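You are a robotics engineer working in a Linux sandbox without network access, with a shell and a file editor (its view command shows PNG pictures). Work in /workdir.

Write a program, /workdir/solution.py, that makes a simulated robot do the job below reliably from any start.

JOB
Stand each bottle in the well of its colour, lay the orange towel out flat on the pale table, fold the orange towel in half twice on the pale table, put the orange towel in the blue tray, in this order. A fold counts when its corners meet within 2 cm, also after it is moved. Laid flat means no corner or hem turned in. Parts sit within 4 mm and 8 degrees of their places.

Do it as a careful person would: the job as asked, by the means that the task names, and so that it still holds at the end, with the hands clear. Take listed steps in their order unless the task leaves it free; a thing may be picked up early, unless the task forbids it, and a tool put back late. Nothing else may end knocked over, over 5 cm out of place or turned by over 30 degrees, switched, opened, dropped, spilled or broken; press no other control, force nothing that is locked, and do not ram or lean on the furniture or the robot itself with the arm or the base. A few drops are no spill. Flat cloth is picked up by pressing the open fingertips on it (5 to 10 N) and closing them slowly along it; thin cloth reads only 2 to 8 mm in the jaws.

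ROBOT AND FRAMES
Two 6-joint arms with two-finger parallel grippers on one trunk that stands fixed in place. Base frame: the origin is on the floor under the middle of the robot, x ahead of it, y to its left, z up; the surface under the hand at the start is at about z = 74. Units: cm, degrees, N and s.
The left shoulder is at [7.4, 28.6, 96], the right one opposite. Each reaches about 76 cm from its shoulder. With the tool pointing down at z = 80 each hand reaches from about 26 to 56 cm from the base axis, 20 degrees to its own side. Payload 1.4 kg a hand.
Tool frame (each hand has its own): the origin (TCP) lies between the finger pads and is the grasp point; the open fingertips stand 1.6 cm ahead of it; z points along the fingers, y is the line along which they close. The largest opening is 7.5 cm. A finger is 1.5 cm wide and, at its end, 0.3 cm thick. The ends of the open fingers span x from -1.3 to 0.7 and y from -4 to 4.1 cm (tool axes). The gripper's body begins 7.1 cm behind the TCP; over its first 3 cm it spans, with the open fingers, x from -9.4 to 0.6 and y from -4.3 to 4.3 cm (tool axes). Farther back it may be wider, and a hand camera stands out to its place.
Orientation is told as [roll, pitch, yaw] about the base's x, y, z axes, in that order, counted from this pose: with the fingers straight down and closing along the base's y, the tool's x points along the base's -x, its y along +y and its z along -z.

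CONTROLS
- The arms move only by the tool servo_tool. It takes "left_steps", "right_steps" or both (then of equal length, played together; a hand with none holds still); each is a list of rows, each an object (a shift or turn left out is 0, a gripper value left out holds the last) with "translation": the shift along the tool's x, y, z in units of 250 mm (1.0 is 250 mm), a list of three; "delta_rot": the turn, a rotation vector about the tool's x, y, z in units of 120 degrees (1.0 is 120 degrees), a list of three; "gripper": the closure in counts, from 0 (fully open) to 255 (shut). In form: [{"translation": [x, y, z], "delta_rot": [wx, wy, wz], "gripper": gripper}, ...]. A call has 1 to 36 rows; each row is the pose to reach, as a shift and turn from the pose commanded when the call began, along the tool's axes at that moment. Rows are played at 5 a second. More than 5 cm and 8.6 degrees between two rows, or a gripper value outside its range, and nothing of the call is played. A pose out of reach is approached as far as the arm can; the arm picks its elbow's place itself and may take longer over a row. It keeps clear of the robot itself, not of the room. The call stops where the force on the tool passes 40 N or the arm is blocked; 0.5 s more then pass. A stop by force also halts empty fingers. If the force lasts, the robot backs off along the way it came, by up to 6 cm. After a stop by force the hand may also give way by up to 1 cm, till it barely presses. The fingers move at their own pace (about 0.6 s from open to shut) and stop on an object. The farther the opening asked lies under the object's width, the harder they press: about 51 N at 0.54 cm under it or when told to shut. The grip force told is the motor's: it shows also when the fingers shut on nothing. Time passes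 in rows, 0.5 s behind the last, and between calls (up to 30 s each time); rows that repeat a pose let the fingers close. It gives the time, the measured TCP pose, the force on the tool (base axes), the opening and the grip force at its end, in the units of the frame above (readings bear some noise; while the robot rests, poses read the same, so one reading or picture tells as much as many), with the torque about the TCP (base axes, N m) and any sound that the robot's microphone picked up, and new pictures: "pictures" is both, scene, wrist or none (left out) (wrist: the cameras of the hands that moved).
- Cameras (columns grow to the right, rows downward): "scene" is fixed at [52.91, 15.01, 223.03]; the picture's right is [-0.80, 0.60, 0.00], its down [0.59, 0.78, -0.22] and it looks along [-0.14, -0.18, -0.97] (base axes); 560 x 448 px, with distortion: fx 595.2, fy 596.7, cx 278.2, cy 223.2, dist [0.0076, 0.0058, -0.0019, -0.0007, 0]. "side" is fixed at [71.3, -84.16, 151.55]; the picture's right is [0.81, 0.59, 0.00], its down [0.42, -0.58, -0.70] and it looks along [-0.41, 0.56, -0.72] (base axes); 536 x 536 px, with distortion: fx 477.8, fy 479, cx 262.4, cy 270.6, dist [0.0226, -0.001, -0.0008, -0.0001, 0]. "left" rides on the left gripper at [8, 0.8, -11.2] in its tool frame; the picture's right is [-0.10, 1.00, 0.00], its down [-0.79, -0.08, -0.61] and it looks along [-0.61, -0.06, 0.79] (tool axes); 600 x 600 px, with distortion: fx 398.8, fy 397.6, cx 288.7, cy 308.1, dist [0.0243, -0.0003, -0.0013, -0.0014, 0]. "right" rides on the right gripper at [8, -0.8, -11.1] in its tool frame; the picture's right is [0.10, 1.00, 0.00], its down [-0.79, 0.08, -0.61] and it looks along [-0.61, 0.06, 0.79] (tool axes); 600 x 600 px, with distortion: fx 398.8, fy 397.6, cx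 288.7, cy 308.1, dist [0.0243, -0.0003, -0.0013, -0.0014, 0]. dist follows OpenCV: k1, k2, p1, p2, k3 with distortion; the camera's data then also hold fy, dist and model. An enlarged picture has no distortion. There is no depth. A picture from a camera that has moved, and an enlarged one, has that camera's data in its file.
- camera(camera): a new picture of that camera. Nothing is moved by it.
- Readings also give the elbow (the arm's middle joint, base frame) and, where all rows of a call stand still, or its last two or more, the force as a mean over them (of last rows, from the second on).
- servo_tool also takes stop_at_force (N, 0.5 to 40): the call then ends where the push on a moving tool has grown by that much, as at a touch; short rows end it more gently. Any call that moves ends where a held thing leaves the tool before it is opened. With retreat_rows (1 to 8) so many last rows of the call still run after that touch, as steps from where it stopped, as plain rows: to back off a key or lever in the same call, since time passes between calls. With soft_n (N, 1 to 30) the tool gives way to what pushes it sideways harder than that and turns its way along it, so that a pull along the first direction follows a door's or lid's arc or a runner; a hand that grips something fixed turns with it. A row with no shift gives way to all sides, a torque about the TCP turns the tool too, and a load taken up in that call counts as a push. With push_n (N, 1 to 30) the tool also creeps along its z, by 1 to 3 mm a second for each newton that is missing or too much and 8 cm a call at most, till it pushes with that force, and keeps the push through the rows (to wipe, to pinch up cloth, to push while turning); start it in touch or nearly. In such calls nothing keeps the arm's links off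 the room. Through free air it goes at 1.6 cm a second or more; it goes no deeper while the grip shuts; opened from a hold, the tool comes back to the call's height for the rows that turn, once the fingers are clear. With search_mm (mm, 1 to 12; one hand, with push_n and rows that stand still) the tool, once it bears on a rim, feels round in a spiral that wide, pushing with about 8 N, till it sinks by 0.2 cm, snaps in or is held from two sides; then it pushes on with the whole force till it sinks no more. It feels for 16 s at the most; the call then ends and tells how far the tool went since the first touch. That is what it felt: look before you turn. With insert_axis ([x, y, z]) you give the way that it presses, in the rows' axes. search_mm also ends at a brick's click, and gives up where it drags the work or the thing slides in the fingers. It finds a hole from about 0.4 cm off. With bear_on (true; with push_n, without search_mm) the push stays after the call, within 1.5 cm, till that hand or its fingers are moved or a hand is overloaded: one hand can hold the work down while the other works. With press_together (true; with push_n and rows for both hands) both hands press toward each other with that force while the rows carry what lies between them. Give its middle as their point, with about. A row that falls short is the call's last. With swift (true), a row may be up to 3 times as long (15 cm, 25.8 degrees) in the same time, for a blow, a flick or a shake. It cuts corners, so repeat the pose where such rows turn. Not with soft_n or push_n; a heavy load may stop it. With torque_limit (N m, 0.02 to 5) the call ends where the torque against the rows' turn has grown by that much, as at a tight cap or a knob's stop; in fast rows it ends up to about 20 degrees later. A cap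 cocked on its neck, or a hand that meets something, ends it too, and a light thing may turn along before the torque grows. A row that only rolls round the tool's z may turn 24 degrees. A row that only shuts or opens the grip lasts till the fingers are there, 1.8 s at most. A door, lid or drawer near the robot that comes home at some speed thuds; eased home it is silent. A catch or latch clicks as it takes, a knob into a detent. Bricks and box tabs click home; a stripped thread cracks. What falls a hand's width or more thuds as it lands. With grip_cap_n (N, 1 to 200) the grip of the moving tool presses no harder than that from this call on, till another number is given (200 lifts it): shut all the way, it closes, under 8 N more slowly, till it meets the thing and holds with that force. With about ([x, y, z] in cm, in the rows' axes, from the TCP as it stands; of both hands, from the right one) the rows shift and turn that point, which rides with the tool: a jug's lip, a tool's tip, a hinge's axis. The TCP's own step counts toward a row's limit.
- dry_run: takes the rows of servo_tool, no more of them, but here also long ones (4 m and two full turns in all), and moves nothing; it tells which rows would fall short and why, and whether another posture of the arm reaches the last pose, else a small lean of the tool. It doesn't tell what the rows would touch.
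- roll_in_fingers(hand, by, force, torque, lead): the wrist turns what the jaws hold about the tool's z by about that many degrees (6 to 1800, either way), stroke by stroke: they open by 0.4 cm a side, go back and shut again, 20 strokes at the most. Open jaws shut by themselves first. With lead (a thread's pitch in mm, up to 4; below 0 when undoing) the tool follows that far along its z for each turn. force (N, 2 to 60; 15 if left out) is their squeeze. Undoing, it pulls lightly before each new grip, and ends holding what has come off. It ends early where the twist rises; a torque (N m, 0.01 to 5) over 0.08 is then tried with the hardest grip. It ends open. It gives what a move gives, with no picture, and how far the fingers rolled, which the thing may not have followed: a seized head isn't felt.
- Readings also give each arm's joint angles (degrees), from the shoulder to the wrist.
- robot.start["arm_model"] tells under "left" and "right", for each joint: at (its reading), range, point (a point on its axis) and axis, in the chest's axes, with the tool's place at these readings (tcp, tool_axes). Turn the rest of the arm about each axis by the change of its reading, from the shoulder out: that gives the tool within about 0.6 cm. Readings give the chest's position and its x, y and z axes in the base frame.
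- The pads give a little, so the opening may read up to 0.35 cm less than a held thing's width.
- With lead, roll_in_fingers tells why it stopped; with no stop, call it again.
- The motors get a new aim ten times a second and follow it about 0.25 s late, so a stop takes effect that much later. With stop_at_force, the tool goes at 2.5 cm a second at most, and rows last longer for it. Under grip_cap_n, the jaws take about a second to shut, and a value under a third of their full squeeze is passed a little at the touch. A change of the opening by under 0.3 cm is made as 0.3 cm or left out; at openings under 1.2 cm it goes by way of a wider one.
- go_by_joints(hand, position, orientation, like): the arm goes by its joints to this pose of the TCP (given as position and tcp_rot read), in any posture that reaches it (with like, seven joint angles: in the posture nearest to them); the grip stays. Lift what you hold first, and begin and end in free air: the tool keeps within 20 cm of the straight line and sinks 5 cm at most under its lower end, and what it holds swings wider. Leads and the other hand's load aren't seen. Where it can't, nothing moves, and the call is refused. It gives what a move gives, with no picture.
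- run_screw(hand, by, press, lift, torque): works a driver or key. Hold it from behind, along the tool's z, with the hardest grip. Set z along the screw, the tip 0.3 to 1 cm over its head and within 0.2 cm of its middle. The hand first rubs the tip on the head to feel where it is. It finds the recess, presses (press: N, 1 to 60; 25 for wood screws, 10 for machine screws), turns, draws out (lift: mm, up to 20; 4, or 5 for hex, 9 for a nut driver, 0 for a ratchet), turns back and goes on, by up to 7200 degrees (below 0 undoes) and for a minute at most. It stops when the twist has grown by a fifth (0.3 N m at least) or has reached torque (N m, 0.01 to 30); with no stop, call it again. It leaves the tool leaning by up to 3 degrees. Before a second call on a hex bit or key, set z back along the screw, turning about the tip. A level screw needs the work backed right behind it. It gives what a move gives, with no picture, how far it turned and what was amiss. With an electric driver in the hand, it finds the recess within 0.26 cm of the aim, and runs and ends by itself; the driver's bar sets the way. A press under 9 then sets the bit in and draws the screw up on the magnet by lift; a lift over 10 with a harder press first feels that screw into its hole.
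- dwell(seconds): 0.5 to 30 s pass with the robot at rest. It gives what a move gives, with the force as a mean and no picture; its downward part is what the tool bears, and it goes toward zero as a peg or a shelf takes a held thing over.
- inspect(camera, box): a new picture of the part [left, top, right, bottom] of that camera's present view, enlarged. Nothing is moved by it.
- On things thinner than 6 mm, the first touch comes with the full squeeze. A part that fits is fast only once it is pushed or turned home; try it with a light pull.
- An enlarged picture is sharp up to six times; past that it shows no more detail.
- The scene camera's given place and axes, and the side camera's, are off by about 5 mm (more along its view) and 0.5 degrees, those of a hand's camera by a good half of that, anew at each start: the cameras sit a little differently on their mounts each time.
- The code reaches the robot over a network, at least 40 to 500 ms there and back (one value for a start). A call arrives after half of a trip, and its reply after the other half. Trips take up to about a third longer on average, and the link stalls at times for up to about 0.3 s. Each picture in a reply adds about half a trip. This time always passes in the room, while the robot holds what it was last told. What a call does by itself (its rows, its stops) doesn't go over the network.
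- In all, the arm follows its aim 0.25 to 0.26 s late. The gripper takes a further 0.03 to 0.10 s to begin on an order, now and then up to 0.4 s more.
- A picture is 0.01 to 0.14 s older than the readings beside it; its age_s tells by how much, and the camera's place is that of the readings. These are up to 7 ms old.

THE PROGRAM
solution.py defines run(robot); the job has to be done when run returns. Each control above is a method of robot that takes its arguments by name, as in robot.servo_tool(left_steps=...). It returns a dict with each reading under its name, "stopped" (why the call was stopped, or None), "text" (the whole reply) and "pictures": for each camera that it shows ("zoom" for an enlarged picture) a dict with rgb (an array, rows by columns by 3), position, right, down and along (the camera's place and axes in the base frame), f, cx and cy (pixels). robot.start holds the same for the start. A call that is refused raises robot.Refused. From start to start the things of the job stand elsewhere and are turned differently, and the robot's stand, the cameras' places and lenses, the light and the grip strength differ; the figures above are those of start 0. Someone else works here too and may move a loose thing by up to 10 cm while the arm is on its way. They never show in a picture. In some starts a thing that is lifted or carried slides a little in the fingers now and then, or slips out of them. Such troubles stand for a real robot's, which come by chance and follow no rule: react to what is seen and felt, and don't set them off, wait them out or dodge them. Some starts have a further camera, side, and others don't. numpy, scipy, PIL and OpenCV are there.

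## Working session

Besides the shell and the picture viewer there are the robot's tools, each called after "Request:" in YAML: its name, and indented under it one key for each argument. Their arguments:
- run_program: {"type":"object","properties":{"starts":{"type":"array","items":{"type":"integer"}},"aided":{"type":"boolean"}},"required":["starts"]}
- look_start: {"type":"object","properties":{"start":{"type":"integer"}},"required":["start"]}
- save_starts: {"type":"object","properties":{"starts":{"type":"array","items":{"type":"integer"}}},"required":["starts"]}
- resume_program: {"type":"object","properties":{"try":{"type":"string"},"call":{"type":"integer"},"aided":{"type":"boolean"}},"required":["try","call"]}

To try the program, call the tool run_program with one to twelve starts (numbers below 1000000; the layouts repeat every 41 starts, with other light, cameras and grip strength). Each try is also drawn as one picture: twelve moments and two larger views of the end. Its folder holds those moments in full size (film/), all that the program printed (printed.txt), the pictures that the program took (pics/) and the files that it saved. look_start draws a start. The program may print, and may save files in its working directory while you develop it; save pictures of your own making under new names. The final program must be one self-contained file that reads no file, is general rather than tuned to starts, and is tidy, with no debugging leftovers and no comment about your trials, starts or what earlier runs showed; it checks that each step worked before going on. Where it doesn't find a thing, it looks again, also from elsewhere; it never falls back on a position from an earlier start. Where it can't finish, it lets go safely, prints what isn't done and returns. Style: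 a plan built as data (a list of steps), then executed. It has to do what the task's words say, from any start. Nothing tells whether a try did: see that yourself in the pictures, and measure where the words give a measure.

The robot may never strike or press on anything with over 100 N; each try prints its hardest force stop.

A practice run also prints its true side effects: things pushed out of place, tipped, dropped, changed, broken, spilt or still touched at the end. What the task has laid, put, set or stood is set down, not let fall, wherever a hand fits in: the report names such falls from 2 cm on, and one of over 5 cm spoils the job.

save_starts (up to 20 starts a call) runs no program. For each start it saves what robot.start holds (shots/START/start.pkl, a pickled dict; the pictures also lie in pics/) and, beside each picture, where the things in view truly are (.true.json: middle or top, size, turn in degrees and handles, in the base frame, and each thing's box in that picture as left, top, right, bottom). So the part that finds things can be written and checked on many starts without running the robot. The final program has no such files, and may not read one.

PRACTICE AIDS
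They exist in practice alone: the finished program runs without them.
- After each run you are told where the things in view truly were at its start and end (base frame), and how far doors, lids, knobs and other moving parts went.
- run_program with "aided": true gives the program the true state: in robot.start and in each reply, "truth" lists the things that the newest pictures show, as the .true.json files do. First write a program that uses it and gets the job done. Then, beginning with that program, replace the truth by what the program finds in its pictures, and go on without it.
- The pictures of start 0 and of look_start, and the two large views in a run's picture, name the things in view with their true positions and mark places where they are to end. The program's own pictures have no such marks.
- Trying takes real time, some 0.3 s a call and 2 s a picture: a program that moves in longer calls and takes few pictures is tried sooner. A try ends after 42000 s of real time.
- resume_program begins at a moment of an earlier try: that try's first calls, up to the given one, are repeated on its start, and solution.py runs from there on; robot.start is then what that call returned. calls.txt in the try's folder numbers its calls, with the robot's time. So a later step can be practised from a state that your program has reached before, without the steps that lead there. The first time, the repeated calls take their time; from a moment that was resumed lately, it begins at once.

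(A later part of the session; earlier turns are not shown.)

View /workdir/viz/a.jpg

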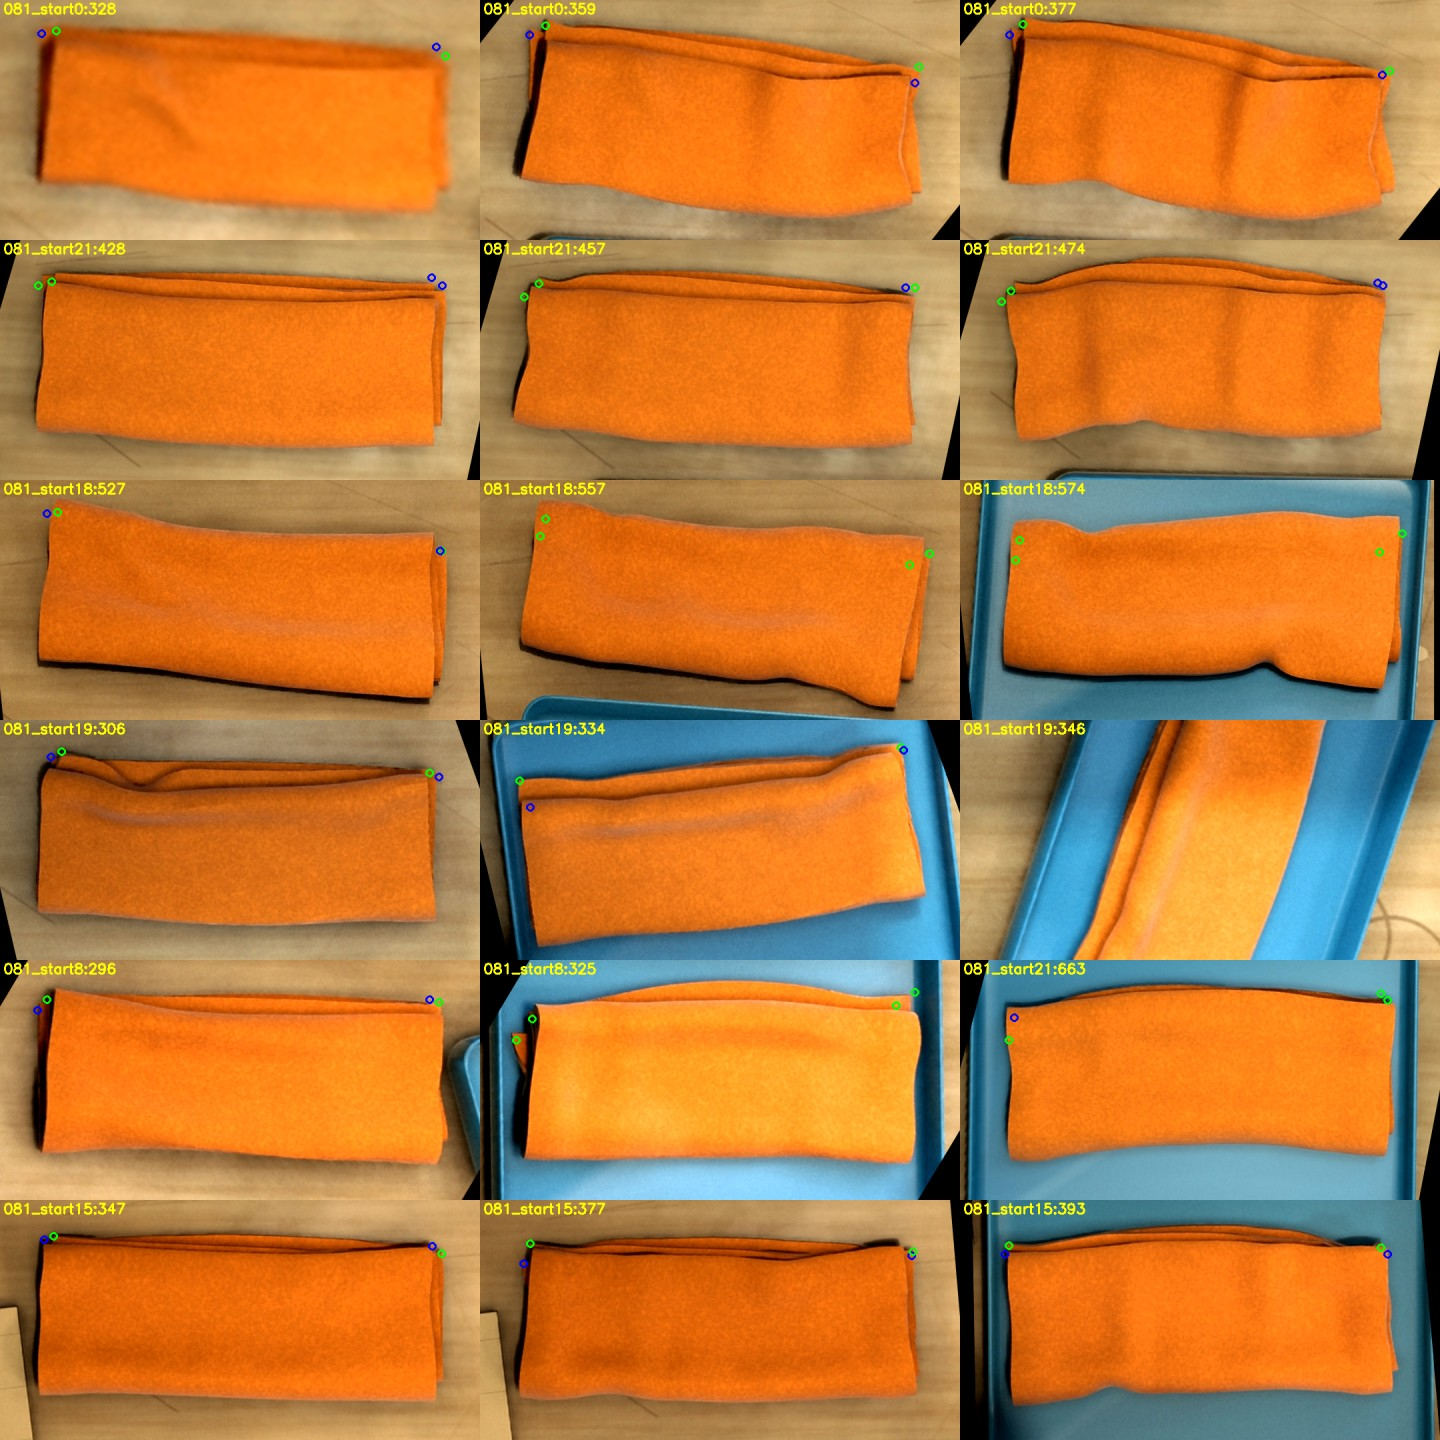

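```bash
cd /workdir && wc -l src/*.py && ls runs | tail -15
```

```text
     1 src/all.py
    54 src/cyc.py
    79 src/dbg.py
    22 src/e1.py
    22 src/e2.py
    26 src/e3.py
    74 src/lib0.py
   105 src/old_p6.py
   519 src/p1_base.py
   197 src/p2_reach.py
   150 src/p3_calibrate.py
   322 src/p4_see.py
   376 src/p5_bottles.py
   138 src/p6_towel_see.py
   207 src/p7_cloth.py
   718 src/p8_towel.py
   110 src/p9_job.py
    23 src/pat.py
     7 src/pv.py
    13 src/res.py
    57 src/t1.py
    14 src/t10.py
    11 src/t11.py
    23 src/t12.py
    29 src/t13.py
     5 src/t14.py
     9 src/t15.py
    19 src/t16.py
     7 src/t17.py
     5 src/t18.py
     5 src/t19.py
    27 src/t2.py
    30 src/t20.py
    26 src/t21.py
    42 src/t22.py
    40 src/t23.py
    38 src/t24.py
    21 src/t25.py
    19 src/t26.py
    19 src/t27.py
    22 src/t28.py
     5 src/t29.py
    40 src/t3.py
    15 src/t30.py
    42 src/t4.py
    40 src/t5.py
    35 src/t6.py
    37 src/t7.py
    19 src/t8.py
    15 src/t9.py
     2 src/tb.py
    29 src/tcommon.py
    18 src/te.py
    30 src/tfold.py
    51 src/tl.py
     6 src/tp.py
     2 src/tt.py
     2 src/tv.py
     2 src/tw.py
     7 src/var.py
  4028 total
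080_start6
080_start7
080_start9
081_start0
081_start14
081_start15
081_start16
081_start17
081_start18
081_start19
081_start20
081_start21
081_start22
081_start23
081_start8
```

```bash
cd /workdir && cat src/p8_towel.py
```

```text
# ---------------------------------------------------------------- laying the towel flat

WORK_AREA = Grid((17, -62), (70, 16), 4)
HIGH_REACH = 73.8
TRAY_RIM = np.vstack(np.linspace(*(np.roll(rectangle(*TRAY_SIZE[:2]), k, 0) for k in (0, 1)), 16)[1:-1])


def see_tray(rig, view):
    return find_tray(view, behind_arms(rig, view.table_points()))


def survey_towel(rig, room):
    """With the arms out of the way, find the tray and the towel's outline, and check the bottles."""
    raise_hands(rig, room.obstacles())
    clear_view(rig, np.vstack([*WORK_AREA.points(), placed(room.holder.pose, WELLS + 5 * UP)]),
               room.obstacles())
    whole, hidden = rig.look(TABLE.corners()), partial(behind_arms, rig)
    if not all(shows_seated(whole, room, colour) for colour in filter(room.seated, COLOURS)):
        dbg("RESURVEY")  #dbg
        room.bottles = {}
        survey_bench(rig, room)
    with contextlib.suppress(Trouble):
        room.tray = first_found(partial(see_tray, rig), [whole], views_from_elsewhere(rig, room))
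    rough = first_found(partial(find_towel, hidden=hidden), [whole], views_from_elsewhere(rig, room))
    view = view_of(rig, room, np.vstack([rough.points[::8] + way for way in circle(3, count=8)]))
    room.towel = find_towel(view, hidden, room.layers * LAYER)
    room.top = find_top(view, room.towel, room.layers * LAYER)
    if room.under is not None:
        measure_fold(room)
    dbg_towel(room)  #dbg


def plan_lane(obstacles):
    """The room beside the flat towel where it fits best, and the frame of its near edge there."""
    x, y, facing = combinations((23, 25, 27), np.arange(-24, 3, 0.5), range(-16, 17, 4))
    x += abs(facing) / 5
    hems = at_height(combinations(np.linspace(-3, 48, 35), TOWEL_WIDTH * np.r_[-0.5, 0.5]).T, 0)
    points = at_height(np.c_[x, y], BOARD_Z)[:, None] + hems @ turn_by(-facing[:, None] * UP)
    gap = np.min([box_distance(box, at_height(points, box.pose.p[2])).min(1) for box in obstacles], 0)
    best = np.argmin(np.maximum(6 - gap, 0) ** 2 + 99 * (gap < -0.4) + ((x - 23) / 2) ** 2
                     + ((y + 5) / 8) ** 2 + (facing / 8) ** 2)
    return gap[best], frame([x[best], y[best], TABLE_Z], facing[best])


def plan_tray_way(room, goal):
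    """The cost and the frames that take the tray to a goal, round the towel and over little new ground."""
    share = np.linspace(0, 1, 13)
    bow_x, bow_y, lag = combinations(range(-15, 16, 3), range(-15, 16, 3), (-1, 0, 1))
    bulge, (first, last) = share * (1 - share), (bearing(pose.R[:, 0]) for pose in (room.tray, goal))
    ways = Pose(room.tray.p + np.outer(share, goal.p - room.tray.p)
                + 4 * bulge[:, None] * at_height(np.c_[bow_x, bow_y], 0)[:, None],
                turn_by((first + (last - first) * (share + np.outer(lag, bulge)))[..., None] * UP))
    rims = ways.p[..., None, :] + TRAY_RIM @ np.swapaxes(ways.R, -1, -2)
    sheet, obstacles = fit_sheet(room.towel), room.obstacles(but=["tray"])
    if room.in_tray() < 0.4:
        obstacles.append(slab(sheet.pose, np.r_[sheet.sides[[1, 0]], 3]))
    gap = np.min([box_distance(box, at_height(rims, box.pose.p[2])).min(-1) for box in obstacles], 0)
    nearest, rightmost = np.moveaxis(rims.min(2), -1, 0)[:2]
    cost = (2 * np.maximum(2.5 - gap, 0) ** 2 + np.maximum(14 - nearest, 0) ** 2 / 2
            + np.maximum(rightmost[0, [0, -1]].min() - rightmost, 0) ** 2 / 6).max(1)
    cost += (bow_x ** 2 + bow_y ** 2) / 300 + lag ** 2 / 4
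    k = cost.argmin(); dbg("tray way", cost[k], bow_x[k], bow_y[k], lag[k], "gap", gap[k].min(), "near", nearest[k].min(), "right", rightmost[k].min() - rightmost[0, [0, -1]].min())  #dbg
    return cost.min(), chosen(ways, cost.argmin())


def move_tray(rig, room, goal):
    """Grip a long wall of the tray, and slide the tray to its goal, or as far as the wrist can turn."""
    hand, tray, obstacles = "right", room.tray, room.obstacles(but=["tray"])
    frames = plan_tray_way(room, goal)[1]
    along, side, yaw, lean = combinations(range(-10, 11, 5), (1, -1), (0, 180), range(-24, 25, 8))
    grips = tip_pose(at_height(np.c_[along, side * (TRAY_SIZE[1] / 2 - 0.15)], 1.7), attitude(yaw, lean))
    ways = joined(frames, chosen(grips, np.s_[:, None]))
    cloth = norm((ways.p[:, :1] - room.towel.points)[..., :2]).min(1)
    cost = np.maximum.accumulate(sum(awkwardness(rig, hand, poses, obstacles, 5.0)
                                     for poses in (ways, aloft(ways))), 1)
    cost += ((lean / 15) ** 2 + (along / 10) ** 2 + np.maximum(5 - cloth, 0) ** 2)[:, None]
    cost += np.r_[[np.inf] * 5, np.arange(14, 7, -1), 0]
    best, last = np.unravel_index(cost.argmin(), cost.shape)
    dbg("tray grip", cost.min(), along[best], side[best], yaw[best], lean[best], float(last))  #dbg
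    if np.isinf(cost.min()):
        raise Trouble("the tray's wall is out of reach")
    start, *way = (chosen(ways, (best, k)) for k in range(last + 1))
    hover(rig, {hand: start}, room.obstacles(), 5.0)
    with contextlib.suppress(Trouble):
        room.tray = see_tray(rig, rig.look(TABLE.corners()))
    if not tray_is_at(room, tray, 2):
        raise Trouble("the tray is not where it was")
    room.tray_home = room.tray_home or tray
    rig.go(hand, start, stop_at_force=15)
    rig.set_jaws([hand], 0.0, rest=2)
    dbg("tray held", rig.arms[hand].opening, rig.arms[hand].pose.p - start.p)  #dbg
    stopped = pursue(rig, {hand: [shifted(pose, 0.2 * UP) for pose in way]}, speed=9, loaded=True)
    rig.set_jaws([hand], 3.4, rest=1, loaded=True)
    rig.move({hand: [shifted(rig.arms[hand].aim, 4 * UP)]})
    survey_towel(rig, room)
    dbg("tray moved", stopped, room.tray.p - goal.p, bearing(room.tray.R[:, 0]) - bearing(goal.R[:, 0]))  #dbg


def tray_is_at(room, place, tolerance):
    return norm(placed(room.tray, TRAY) - placed(place, TRAY)).max() < tolerance


def tray_aside(room, by):
    """The tray's frame if it stands so much to the right of where it was found."""
    home = room.tray_home or room.tray
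    return shifted(home, -by * home.R[:, 1])


def spare_room(room, tray):
    """The room beside the flat towel if the tray stands there."""
    return plan_lane(room.obstacles(but=["tray"]) + [slab(tray, TRAY_SIZE, 0.5)])[0]


def has_room(room):
    return spare_room(room, room.tray) > 3.6


def make_room(rig, room):
    """Move the tray as far aside from its own place as the towel needs, over bare table only."""
    need = next((by for by in (0, 3, 4.5, 6, 7.5, 9) if spare_room(room, tray_aside(room, by)) > 4.3), 10)
    beyond = np.arange(3.0, need + 3.5)
    rows = placed(tray_aside(room, TRAY_SIZE[1] / 2), at_height(combinations(-beyond, range(-17, 18))[::-1].T, 0))
    view = view_of(rig, room, rows)
    free = wooden(view) | coloured(view, "pale blue")
    taken = (sample(free, view.pixel(rows)) < 0.5) & view.shows(rows, 2) & ~behind_arms(rig, rows)
    dbg("make room", need, taken.reshape(len(beyond), -1).mean(1))  #dbg
    by = np.min(beyond[taken.reshape(len(beyond), -1).mean(1) > 0.15] - 1.5, initial=need)
    move_tray(rig, room, tray_aside(room, by))


def confirm_towel(rig, room, hand, point):
    """Make sure, by the camera of a hovering hand, that the towel still lies as it did at this point."""
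    view, loop = rig.hand_view(hand), room.towel.points
    inward = unit(np.cross(UP, np.roll(loop, -8, 0) - np.roll(loop, 8, 0)))
    near = norm((loop - point)[:, :2]) < 9
    bare = wooden(view) & (tint(view)[..., 0] < 0.24)
    cloth = coloured(view, "orange") & (view.rgb[..., 0] > 110)
    for depth, wrong in ((2.5, bare), (-2.5, cloth)):
        probes = np.array([at_height(loop + depth * inward, z)[near] for z in (TABLE_Z, point[2])])
        seen = view.shows(probes).all(0)
        dbg("confirm", hand, depth, seen.sum(), np.sum(sample(wrong, view.pixel(probes)).min(0) > 0.5))  #dbg
        if np.sum(sample(wrong, view.pixel(probes)).min(0) > 0.5) > 0.3 * seen.sum() + 3:
            raise Trouble("the towel is not where it was")


def take_corners(rig, room, corners, pinches, then, freedom):
    """Pinch up all layers at two corners of the towel; gives the hands' poses, and the points that they pinned.

    After a miss, the jaws are tilted otherwise, and in the end less is asked of their reading.
    """
    tilt, thickness = (0, 3, 6, -3)[room.misses % 4], 0.3 * (room.layers - 1) / (1 + room.misses // 2)
    pinches = {hand: pinch._replace(tilt=pinch.tilt + tilt) for hand, pinch in pinches.items()}
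    cost, poses = plan_pinches(rig, pinches, room.obstacles(), freedom, then, play=3.3 * freedom)
    dbg("take corners", cost, {h: (yaw_of(p.R).round(), p.R[:, 2]) for h, p in poses.items()})  #dbg
    room.misses += 1
    if np.isinf(cost):
        raise Trouble("the towel's corners are out of reach")
    hover(rig, poses, room.obstacles(), pinches["left"].opening)
    for hand, corner in zip(HANDS, corners):
        confirm_towel(rig, room, hand, at_height(corner, pinches[hand].anchor[2] + 0.8))
    pinned = pinch_cloth(rig, pinches, poses, room.obstacles(), EMPTY_JAWS + thickness)
    room.misses = 0
    dbg_hold(rig)  #dbg
    return poses, pinned


def corner_pairs(outline):
    """Pairs of a left and a right corner, the likeliest ends of a near, short edge first."""
    pairs = []
    for left, right in itertools.permutations(find_corners(outline), 2):
        line, apart = edge_between(left.point, right.point), norm(left.point - right.point)
        facing = abs(bearing(line.R[:, 0]))
        if facing < 100 and 9 < apart < 36:
            cloth = local(line, outline.points)[:, 0]
            doubt = (np.sqrt(min(left.flaw, 16)) + np.sqrt(min(right.flaw, 16))
                     + max(facing - 30, 0) / 10 + line.p[0] / 4 + min(-cloth.min(), cloth.max()) / 3
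                     + abs(apart - TOWEL_WIDTH) / (4 if apart < TOWEL_WIDTH else 2))
            pairs.append((doubt, left, right))
    return [pair[1:] for pair in sorted(pairs, key=itemgetter(0))]


def open_edge(outline):
    """The left and right end of a short edge that lies open toward the robot, if there is one."""
    if area_within(outline.points) < 0.5 * TOWEL_LENGTH * TOWEL_WIDTH:
        return None
    for left, right in corner_pairs(outline):
        facing = bearing(left.point - right.point) - 90
        if (abs(norm(left.point - right.point) - TOWEL_WIDTH + 0.8) < 1.8 and abs(facing) < 45
                and all(corner.flaw < 6 and abs(wrapped(bearing(corner.inward) - facing + 45 * side)) < 20
                        for corner, side in ((left, 1), (right, -1)))):
            return left.point, right.point
    return None


def tip_pinches(room, tip):
    """Pinches at a tip of the towel, and beside it in case it lies against something.

    With both fingertips on a folded towel, a pinch takes the top layer alone and so undoes the folds.
    """
    outline, depth, jaws = (room.top, 7.0, (5.4, 3.0)) if room.layers > 1 else (room.towel, 4.3, (6.2, 8.0))
    depth, height = depth + 0.5 * (room.misses % 3), 0.8 + room.layers * LAYER
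    for steps in (0, 10, -10, 20, -20):
        loop = np.roll(outline.points, -norm(outline.points - tip).argmin() - steps, 0)
        inward = unit(np.cross(UP, loop[10] - loop[-10]))
        yield Pinch(loop[0] + depth * inward + height * UP, bearing(inward), *jaws)


def take_tip(rig, room, lane, hands, tips):
    """Pinch up the first of these tips that is in reach; gives the hand and its yaw to the cloth."""
    for tip, hand in itertools.product(tips, hands):
        later = Pose(placed(lane, [15, 12 * HANDS[hand], 10]), lane.R @ turn("z", -18 * HANDS[hand]))
        for pinch in tip_pinches(room, tip):
            then = {hand: joined(later, inverted(frame(pinch.anchor, pinch.inward)))}
            # Only one way round leaves the wrist the turn that it needs to hang the towel up.
            cost, poses = plan_pinches(rig, {hand: pinch}, room.obstacles(), 12, then, [90 * HANDS[hand]])
            dbg("tip", hand, pinch.anchor, round(pinch.inward), cost)  #dbg
            if np.isfinite(cost):
                hover(rig, poses, room.obstacles(), pinch.opening)
                room.misses += 1
                pinch_cloth(rig, {hand: pinch}, poses, room.obstacles())
                room.tries["unfolding"] += int(room.gap < np.inf)
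                room.misses, room.layers, room.laid, room.gap = 0, 1, None, np.inf
                return hand, yaw_to_cloth(pinch, poses[hand])
    raise Trouble("no tip of the towel is in reach")


def tips_near(outline, spot, spread):
    """The outline's tips, those first that are likeliest the corner which is looked for at a spot."""
    return [corner.point for corner in sorted(find_corners(outline), key=lambda corner: (
        norm(corner.point - spot) / spread + np.sqrt(min(corner.flaw, 25))))]


# The yaw of a hand to cloth that it caught from below, and that so leaves it on its camera's side.
CAUGHT = 180
HANG_HEIGHT = 67.0
# How long the towel hangs from a hand that holds it doubled, near a corner, and right at one.
HALF_DIAGONAL, ROUGH_DIAGONAL, TRUE_DIAGONAL = 37.0, 43.5, 47.5
# The places (back, down) from which a hand comes to catch the hanging towel's end.
CATCHING = [(9, 2.5), (6, 2.5), (3, 2.5), (-0.3, 2.5), (-0.3, 0)]


def hang(rig, room, lane, hand, yaw):
    """Let the towel hang from one hand alone, high over the lane."""
    other = opposite(hand)
    if rig.arms[other].opening < 3:
        rig.set_jaws([other], FULL_OPENING, rest=2)
    raise_hands(rig, room.obstacles(), [other])
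    make_way(rig, other, room.obstacles() + [hanging_room(rig, hand)])
    over = partial(station, {hand: yaw}, Pose(lane.p * [1, 0.55, 1], lane.R), 15)
    halfway = (rig.arms[hand].tip[2] - TABLE_Z + HANG_HEIGHT) / 2
    carry(rig, [over(halfway, 0, -110, 60, 45), over(HANG_HEIGHT, 0, -180, 40, 90)], room.obstacles(), speed=18)


def hanging_room(rig, hand):
    return Box(frame(rig.arms[hand].tip - 28 * UP, 0), 16 * UP, 9.0)


def level_poses(rig, hand, point, obstacles, places, lean, roll, dislike):
    """Nearly level poses that face a point from these places (back, down).

    dislike gives the cost of the bearing that they face.
    """
    yaw, more, twist = combinations(range(-140, 141, 10), (-20, -13, -6, 0, 6), (-30, -15, 0, 15, 30))
    R = attitude(yaw, lean + more) @ turn_by(np.outer(roll + twist, UP))
    poses = [Pose(point - back * heading(yaw) - down * UP, R) for back, down in places]
    motion = norm(inverse(hand, poses[0]) - inverse(hand, rig.arms[hand].aim))
    obstacles, other = obstacles + [PLATE_BERTH, ball(shoulder(hand), 8.5)], rig.arms[opposite(hand)].aim
    cost = dislike(yaw) + (more / 12) ** 2 + (twist / 25) ** 2 + (motion / 150) ** 2 + np.max(
        [awkwardness(rig, hand, pose, obstacles, FULL_OPENING, other) for pose in poses], axis=0)
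    k = cost.argmin(); dbg("level pose", hand, point, yaw[k], lean + more[k], roll + twist[k], cost[k])  #dbg
    if np.isinf(cost.min()):
        raise Trouble("the hanging towel's end is out of reach")
    return [chosen(pose, cost.argmin()) for pose in poses]
< truncated lines 274-433 >


def lift_edge(rig, room, lane, corners):
    """Lift the towel by the corners of its near edge; gives the hands' yaws, and their span when taut."""
    line, pinches, then = edge_between(*corners), {}, {}
    for (hand, side), corner in zip(HANDS.items(), corners):
        anchor = corner + line.R @ [3.5, -2.7 * side, LAYER]
        pinches[hand] = Pinch(anchor, bearing(line.R[:, 0]) - side * SPLAY, 5.8, 1.5)
        end = Pose(placed(lane, local(line, anchor) + 3 * UP), lane.R)
        then[hand] = joined(end, inverted(Pose(anchor, line.R)))
    poses, _ = take_corners(rig, room, corners, pinches, then, 6)
    yaws = {hand: yaw_to_cloth(pinches[hand], poses[hand]) for hand in HANDS}
    span = TOWEL_WIDTH + 0.8 - norm(corners[0] - corners[1]) + hand_span(rig)
    carry(rig, [station(yaws, line, 4, 9, span, -SPLAY, 30), station(yaws, line, 8, 28, span, -SPLAY / 2, 45)],
          room.obstacles(), speed=16)
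    return yaws, span


def draw_out(rig, room, lane, yaws, span):
    """Set the hanging towel's free end down far away, and draw the rest back to the robot."""
    over, obstacles = partial(station, yaws, lane), room.obstacles()
    reach = next(ahead for ahead in np.arange(52, 0, -0.5) if all(
        norm((placed(lane, [ahead, side * span / 2, 0]) - shoulder(hand))[:2]) < HIGH_REACH
        for hand, side in HANDS.items()))
    carry(rig, [over(26, 47, span, 0, 60), over(reach, 45.5, span, 0, 60)], obstacles, speed=16, rest=4)
    carry(rig, [over(reach - back, height, span, 0, 60) for back, height in ((0, 43.3), (3, 41.3), (7, 38.5))],
          obstacles, speed=6)
    carry(rig, [over(reach - 19, 27, span, -10, 45), over(max(reach - 30, 14), 16, span, -20, 30),
                over(9.3, 7, span, -SPLAY, 20), over(3.4, 1.6, span, -SPLAY, 15)],
          obstacles + [PLATE_BERTH._replace(rounding=3.8)], speed=11)
    dbg_hold(rig)  #dbg
    let_go(rig, {hand: -lane.R @ heading(-side * SPLAY) for hand, side in HANDS.items()},
           obstacles, (0.7, 1.8))


def flatten_towel(rig, room):
    """Hanging free opens one end of the towel, so it is laid out one way and then the other."""
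    lane, edge = plan_lane(room.obstacles())[1], room.layers == 1 and open_edge(room.towel)
    room.tries["edge"] += 1
    if edge and room.tries["edge"] == 2:
        slide_towel(rig, room, edge_between(*edge), 6, [(5, 11), (5, 9)])
        return
    if edge and room.tries["edge"] < 5:
        yaws, span = lift_edge(rig, room, lane, edge)
        lay_out = draw_out if room.laid is shake_out else shake_out
    else:
        yaws, span = take_short_edge(rig, room, lane)
        lay_out = shake_out
    room.laid, room.tries["edge"] = lay_out, 0
    lay_out(rig, room, lane, yaws, span)
    dbg("LAID", lay_out.__name__)  #dbg
    survey_towel(rig, room)


def lies_flat(room):
    sharp = [corner for corner in find_corners(room.towel) if corner.flaw < 8]
    return (len(sharp) == 4 and has_size(room, WHOLE_WIDTH, WHOLE_LENGTH, 1.5)
            and area_within(room.top.points) > 0.98 * area_within(room.towel.points))


# ---------------------------------------------------------------- folding and putting away

# Both folds go across the towel's length. A fold across the first one would leave the inner layers
# too long by the way round its crease, and so push their corners apart.
WHOLE_WIDTH, WHOLE_LENGTH = (27.8, 31.6), (43.5, 46.2)
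HALF_LENGTH, QUARTER_LENGTH = (20.0, 23.8), (8.8, 13.4)
FOLD_TOLERANCE = 2.0

# A fold lifts so many layers, with pinches (depth, opening, tilt) that are set in from the sides.
# The hands rise to the places (ahead, height) of lift, then follow arc to where the far edge is,
# and end short of it and to its left. They draw the edge between them taut by so much.
Fold = namedtuple("Fold", "layers pinch inset lift arc short aside taut")
FIRST_FOLD = Fold(1, (4.2, 6.2, 3.0), 2.7, [(0, 9), (-3.5, 20)],
                  [(-18, 16), (-9, 13.5), (-3, 6.5)], (0.3, 0.5), -0.05, 0.5)
SECOND_FOLD = Fold(2, (4.4, 6.7, 8.0), 2.7, [(1.5, 5), (4, 7)],
                   [(-6.5, 8), (-3.5, 6.5), (-1.5, 4.3)], (0.5, 0.4), 0.2, 0.3)
SHARES = np.linspace(0, 1, 7)


def plan_slide(rig, obstacles, frames, twist, spots):
    """The cost and the hands' ways for sliding the towel through frames by two spots on it."""
    yaw, lean, later = combinations(range(-180, 180, 15), *[range(-36, 37, 12)] * 2)[..., None]
    R = attitude(yaw + SHARES * twist, lean + SHARES * (later - lean))
    ways = {hand: tip_pose(frames.p + frames.R @ spot, R) for hand, spot in zip(HANDS, spots)}
    return best_pair(ways, {
        hand: (np.hypot(lean, later)[:, 0] / 30) ** 2
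        + awkwardness(rig, hand, way, obstacles, 6.0).max(1)
        + awkwardness(rig, hand, aloft(chosen(way, np.s_[:, 0])), obstacles, 6.0)
        for hand, way in ways.items()})


def slide_towel(rig, room, now, place, holds):
    """Press open fingers on the towel at one of these holds (ahead, aside), and slide it into the lane.

    If need be, it is turned only a part of the way.
    """
    obstacles, plans, height = room.obstacles(), [], max(room.layers, 2) * LAYER
    lane = plan_lane(obstacles)[1]
    path = np.outer(np.minimum(2 * SHARES, 1), placed(lane, [place, 0, 0]) - now.p)
    for part, (ahead, aside) in itertools.product((1, 0.5), holds):
        twist = part * wrapped(bearing(lane.R[:, 0]) - bearing(now.R[:, 0]))
        frames = Pose(now.p + path, turn("z", SHARES * twist) @ now.R)
        plans.append(plan_slide(rig, obstacles, frames, twist, [[ahead, aside, height], [ahead, -aside, height]]))
        dbg("slide", ahead, aside, twist, plans[-1][0], {h: (yaw_of(w.R)[[0, -1]], w.R[[0, -1], 2, 0]) for h, w in plans[-1][1].items()})  #dbg
        if plans[-1][0] < 4:
            break
    cost, ways = min(plans, key=itemgetter(0))
    if np.isinf(cost):
        raise Trouble("the towel cannot be slid from where it lies")
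    hover(rig, {hand: chosen(way, 0) for hand, way in ways.items()}, obstacles, 6.0)
    rig.travel({hand: [chosen(way, 0)] for hand, way in ways.items()}, speed=8, loaded=True)
    rig.travel({hand: [chosen(way, k) for k in (0, 0, 0, *range(len(way.p)))]
                for hand, way in ways.items()}, speed=5, push_n=2)
    rig.move({hand: [shifted(arm.aim, 2.5 * UP)] for hand, arm in rig.arms.items()})
    survey_towel(rig, room)


def edge_pinches(fold, corners):
    """The pinches at the towel's near corners, and the motion that takes each to the fold's end."""
    near, (depth, opening, tilt), pinches, then = edge_between(*corners[:2]), fold.pinch, {}, {}
    for (hand, side), corner in zip(HANDS.items(), corners):
        anchor = corner + near.R @ [depth, -side * fold.inset, fold.layers * LAYER]
        pinches[hand] = Pinch(anchor, bearing(near.R[:, 0]), opening, tilt)
        end = Pose(anchor + near.R @ [8 + 13 / fold.layers, 0, 2], near.R @ turn("y", -10 - 10 * side))
        then[hand] = joined(end, inverted(Pose(anchor, near.R)))
    return pinches, then


def taut_line(rig, poses, pinned, taut):
    """The line between two pinches, and a maker of stations at places (ahead, rise) over any line.

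    The hands turn about the line between them only, or the cloth would go slack and ruck up.
    """
    held = edge_between(*(arm.tip for arm in rig.arms.values()))
    span = norm((pinned["left"] - pinned["right"])[:2]) + taut
    return held, lambda line, places: [
        ({hand: Pose(placed(line, [ahead, side * span / 2, rise]), line.R @ held.R.T @ poses[hand].R)
          for hand, side in HANDS.items()}, 5) for ahead, rise in places]


def fold_over(rig, room, fold):
    """Lay the towel's near edge on its far one."""
    sheet, obstacles, height = fit_sheet(room.towel), room.obstacles(), fold.layers * LAYER
    near, (pinches, then) = edge_between(*sheet.corners[:2]), edge_pinches(fold, sheet.corners)
    poses, pinned = take_corners(rig, room, sheet.corners, pinches, then, 1.5)
    dbg("layers", [a.opening for a in rig.arms.values()], [(pinned[h] - c) @ near.R for h, c in zip(HANDS, sheet.corners)])  #dbg
    held, arc = taut_line(rig, poses, pinned, fold.taut)
    carry(rig, arc(held, fold.lift), obstacles, 0.03, speed=12)
    view = rig.look(placed(near, rectangle(30, 38) + [26 / fold.layers, 0, 0]))
    far = find_far_edge(find_towel(view, partial(behind_arms, rig), height), near, sheet.sides[2] + 0.3)
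    dbg("far edge", far.p, local(edge_between(*sheet.corners[[3, 2]]), far.p), bearing(far.R[:, 0]) - bearing(sheet.corners[3] - sheet.corners[2]) + 90)  #dbg
    dbg_side(rig, 18)  #dbg
    end = edge_between(*(
        placed(far, (pinned[hand] - corner) @ near.R * [-1, 1, 0] + [-short, side * sheet.sides[0] / 2 + fold.aside, 0])
        for (hand, side), corner, short in zip(HANDS.items(), sheet.corners, fold.short)))
    carry(rig, arc(end, fold.arc), obstacles, 0.03, speed=10)
    carry(rig, arc(end, [(0, 0.8 + 2 * height)]), obstacles, 0.03, speed=5)
    dbg_hold(rig, True)  #dbg
    room.layers = 2 * fold.layers
    room.under = placed(far, np.outer([1, -1], [0, sheet.sides[2] / 2 + 0.15, 0]))
    let_go(rig, dict.fromkeys(HANDS, far.R[:, 0]), obstacles, (2.2, 3.3))
    survey_towel(rig, room)


def measure_fold(room):
    """Tell from a fresh fold's top layer, and from the far corners that it covered, how well they meet."""
    pose = fit_sheet(room.towel).pose
    top, widest = corner_reach(room.top.points, pose), corner_reach(room.towel.points, pose, 2.6)
    under, room.under = np.minimum(corner_reach(room.under, pose), widest), None
    covered = room.stack[:room.layers // 2]
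    room.stack = np.r_[covered - covered.max(0), [(top - under)[:2] - [-0.2, 0.15]]]
    room.gap = norm(room.stack[:, None] - room.stack).max()
    dbg("MEASURED", room.layers // 2, *(room.stack[1:] - room.stack[0]).reshape(-1, 2), room.gap)  #dbg


def corners_meet(room):
    """Whether the last fold measured well, and no layer has slid out since.

    Each time that the towel had to be unfolded again, a little more is let pass.
    """
    pose, limit = fit_sheet(room.towel).pose, FOLD_TOLERANCE + 0.1 * (room.tries["unfolding"] - 2)
    bared = norm(corner_reach(room.towel.points, pose, 2.6) - corner_reach(room.top.points, pose))
    return room.gap < limit and bared.max() < limit + 0.4


def lies_in_reach(rig, room, fold):
    """Whether the towel lies well for a fold; with each attempt, less is asked."""
    pinches, then = edge_pinches(fold, fit_sheet(room.towel).corners)
    room.tries[fold.layers] += 1
    dbg("in reach", fold.layers, plan_pinches(rig, pinches, room.obstacles(), 1.5, then, play=5)[0])  #dbg
    return plan_pinches(rig, pinches, room.obstacles(), 1.5, then, play=5)[0] < 12 * room.tries[fold.layers]


def fold_towel(fold, rig, room):
    """Fold the towel, or first slide it to where the hands have the room for that."""
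    if lies_in_reach(rig, room, fold):
        fold_over(rig, room, fold)
    else:
        slide_towel(rig, room, fit_sheet(room.towel).pose, 23, [(ahead / fold.layers, 10) for ahead in (10, 7, 4)])


def has_size(room, across, ahead, ragged=2.4):
    """Whether the towel is a neat rectangle whose sides are within these bounds."""
    sheet = fit_sheet(room.towel)
    least, most = np.transpose(2 * [across, ahead])
    return sheet.ragged < ragged and np.all((least < sheet.sides) & (sheet.sides < most))


def is_halved(room):
    return has_size(room, WHOLE_WIDTH, HALF_LENGTH) and corners_meet(room)


def is_quartered(room):
    """Whether the towel is folded twice, and does not lie over the tray's rim."""
    return ((has_size(room, WHOLE_WIDTH, QUARTER_LENGTH) or has_size(room, QUARTER_LENGTH, WHOLE_WIDTH))
            and corners_meet(room) and not 0.1 < room.in_tray() < 0.97)


def is_stowed(room):
    return room.in_tray() > 0.5 and is_quartered(room)


def before_towel(room, nearer, aside):
    """The tray's frame if it stands alongside the folded towel, between that and the robot."""
    near = edge_between(*fit_sheet(room.towel).corners[:2])
    return frame(placed(near, [-nearer, aside, 0]), bearing(near.R[:, 0]) - 90)


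def over_tray(tray):
    return Pose(tray.p, tray.R @ turn("z", 90))


def end_pinches(room, tray):
    """The folded towel's ends, the pinches there, and the motion that takes each into the tray."""
    sheet = fit_sheet(room.towel)
    ends = [edge_between(*sheet.corners[pair]) for pair in ([3, 0], [1, 2])]
    pinches = {hand: Pinch(placed(end, [5.6, 0, 3.3 * LAYER]), bearing(end.R[:, 0]), 7.4, 15)
               for hand, end in zip(HANDS, ends)}
    then = joined(shifted(over_tray(tray), 4 * UP), inverted(sheet.pose))
    return [end.p for end in ends], pinches, dict.fromkeys(HANDS, then)


def cost_of_putting(rig, room, tray, margin):
    """How awkward it is to take the folded towel's ends if the tray stands there, give or take a margin."""
    _, pinches, then = end_pinches(room, tray)
    obstacles = room.obstacles(but=["tray"]) + [slab(tray, TRAY_SIZE + [2 * margin, 2 * margin, 0], 0.5, 0.8)]
    return plan_pinches(rig, pinches, obstacles, 2, then, play=6.6)[0]


def tray_is_near(rig, room):
    return (is_quartered(room) and tray_is_at(room, before_towel(room, 16, -2), 9)
            and cost_of_putting(rig, room, room.tray, 0) < 14 * (1 + room.tries["ends"]))


def fetch_tray(rig, room):
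    """Bring the tray to where both hands reach it, or first slide the towel to where that can be done."""
    goals = [before_towel(room, *place) for place in ((15, -2), (17.5, -2), (15.5, -6))]
    costs = [plan_tray_way(room, goal)[0] + cost_of_putting(rig, room, goal, 0.8) for goal in goals]
    room.tries["ends"] += 1
    dbg("fetch", np.array(costs))  #dbg
    if min(costs) < 14 * room.tries["ends"]:
        move_tray(rig, room, goals[np.argmin(costs)])
    elif not has_room(room):
        make_room(rig, room)
    else:
        slide_towel(rig, room, fit_sheet(room.towel).pose, 25 + 2 * (room.tries["ends"] % 3), [(0, 11), (-2, 9)])


def put_in_tray(rig, room):
    """Carry the folded towel by all the layers of both ends; those of a loose end would slide apart."""
    ends, pinches, then = end_pinches(room, room.tray)
    poses, pinned = take_corners(rig, room, ends, pinches, then, 2)
    dbg("layers", [a.opening for a in rig.arms.values()], [a.tip - pinned[h] for h, a in rig.arms.items()])  #dbg
    held, arc = taut_line(rig, poses, pinned, 0.3)
    obstacles = room.obstacles(but=["tray"]) + tray_walls(room.tray)
    line = over_tray(room.tray)
    carry(rig, arc(held, [(-1, 9), (-5, 10)]) + arc(line, [(6, 10)]), obstacles, 0.3, speed=9)
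    dbg_hold(rig, True)  #dbg
    carry(rig, arc(line, [(3.5, 6), (1.5, 3.2), (1, 2.6)]), obstacles, 0.3, speed=6)
    dbg_side(rig, 18)  #dbg
    let_go(rig, {hand: side * line.R[:, 1] for hand, side in HANDS.items()}, obstacles)
    survey_towel(rig, room)
    dbg("IN TRAY", room.in_tray(), local(room.tray, room.towel.points).min(0), local(room.tray, room.towel.points).max(0))  #dbg
```

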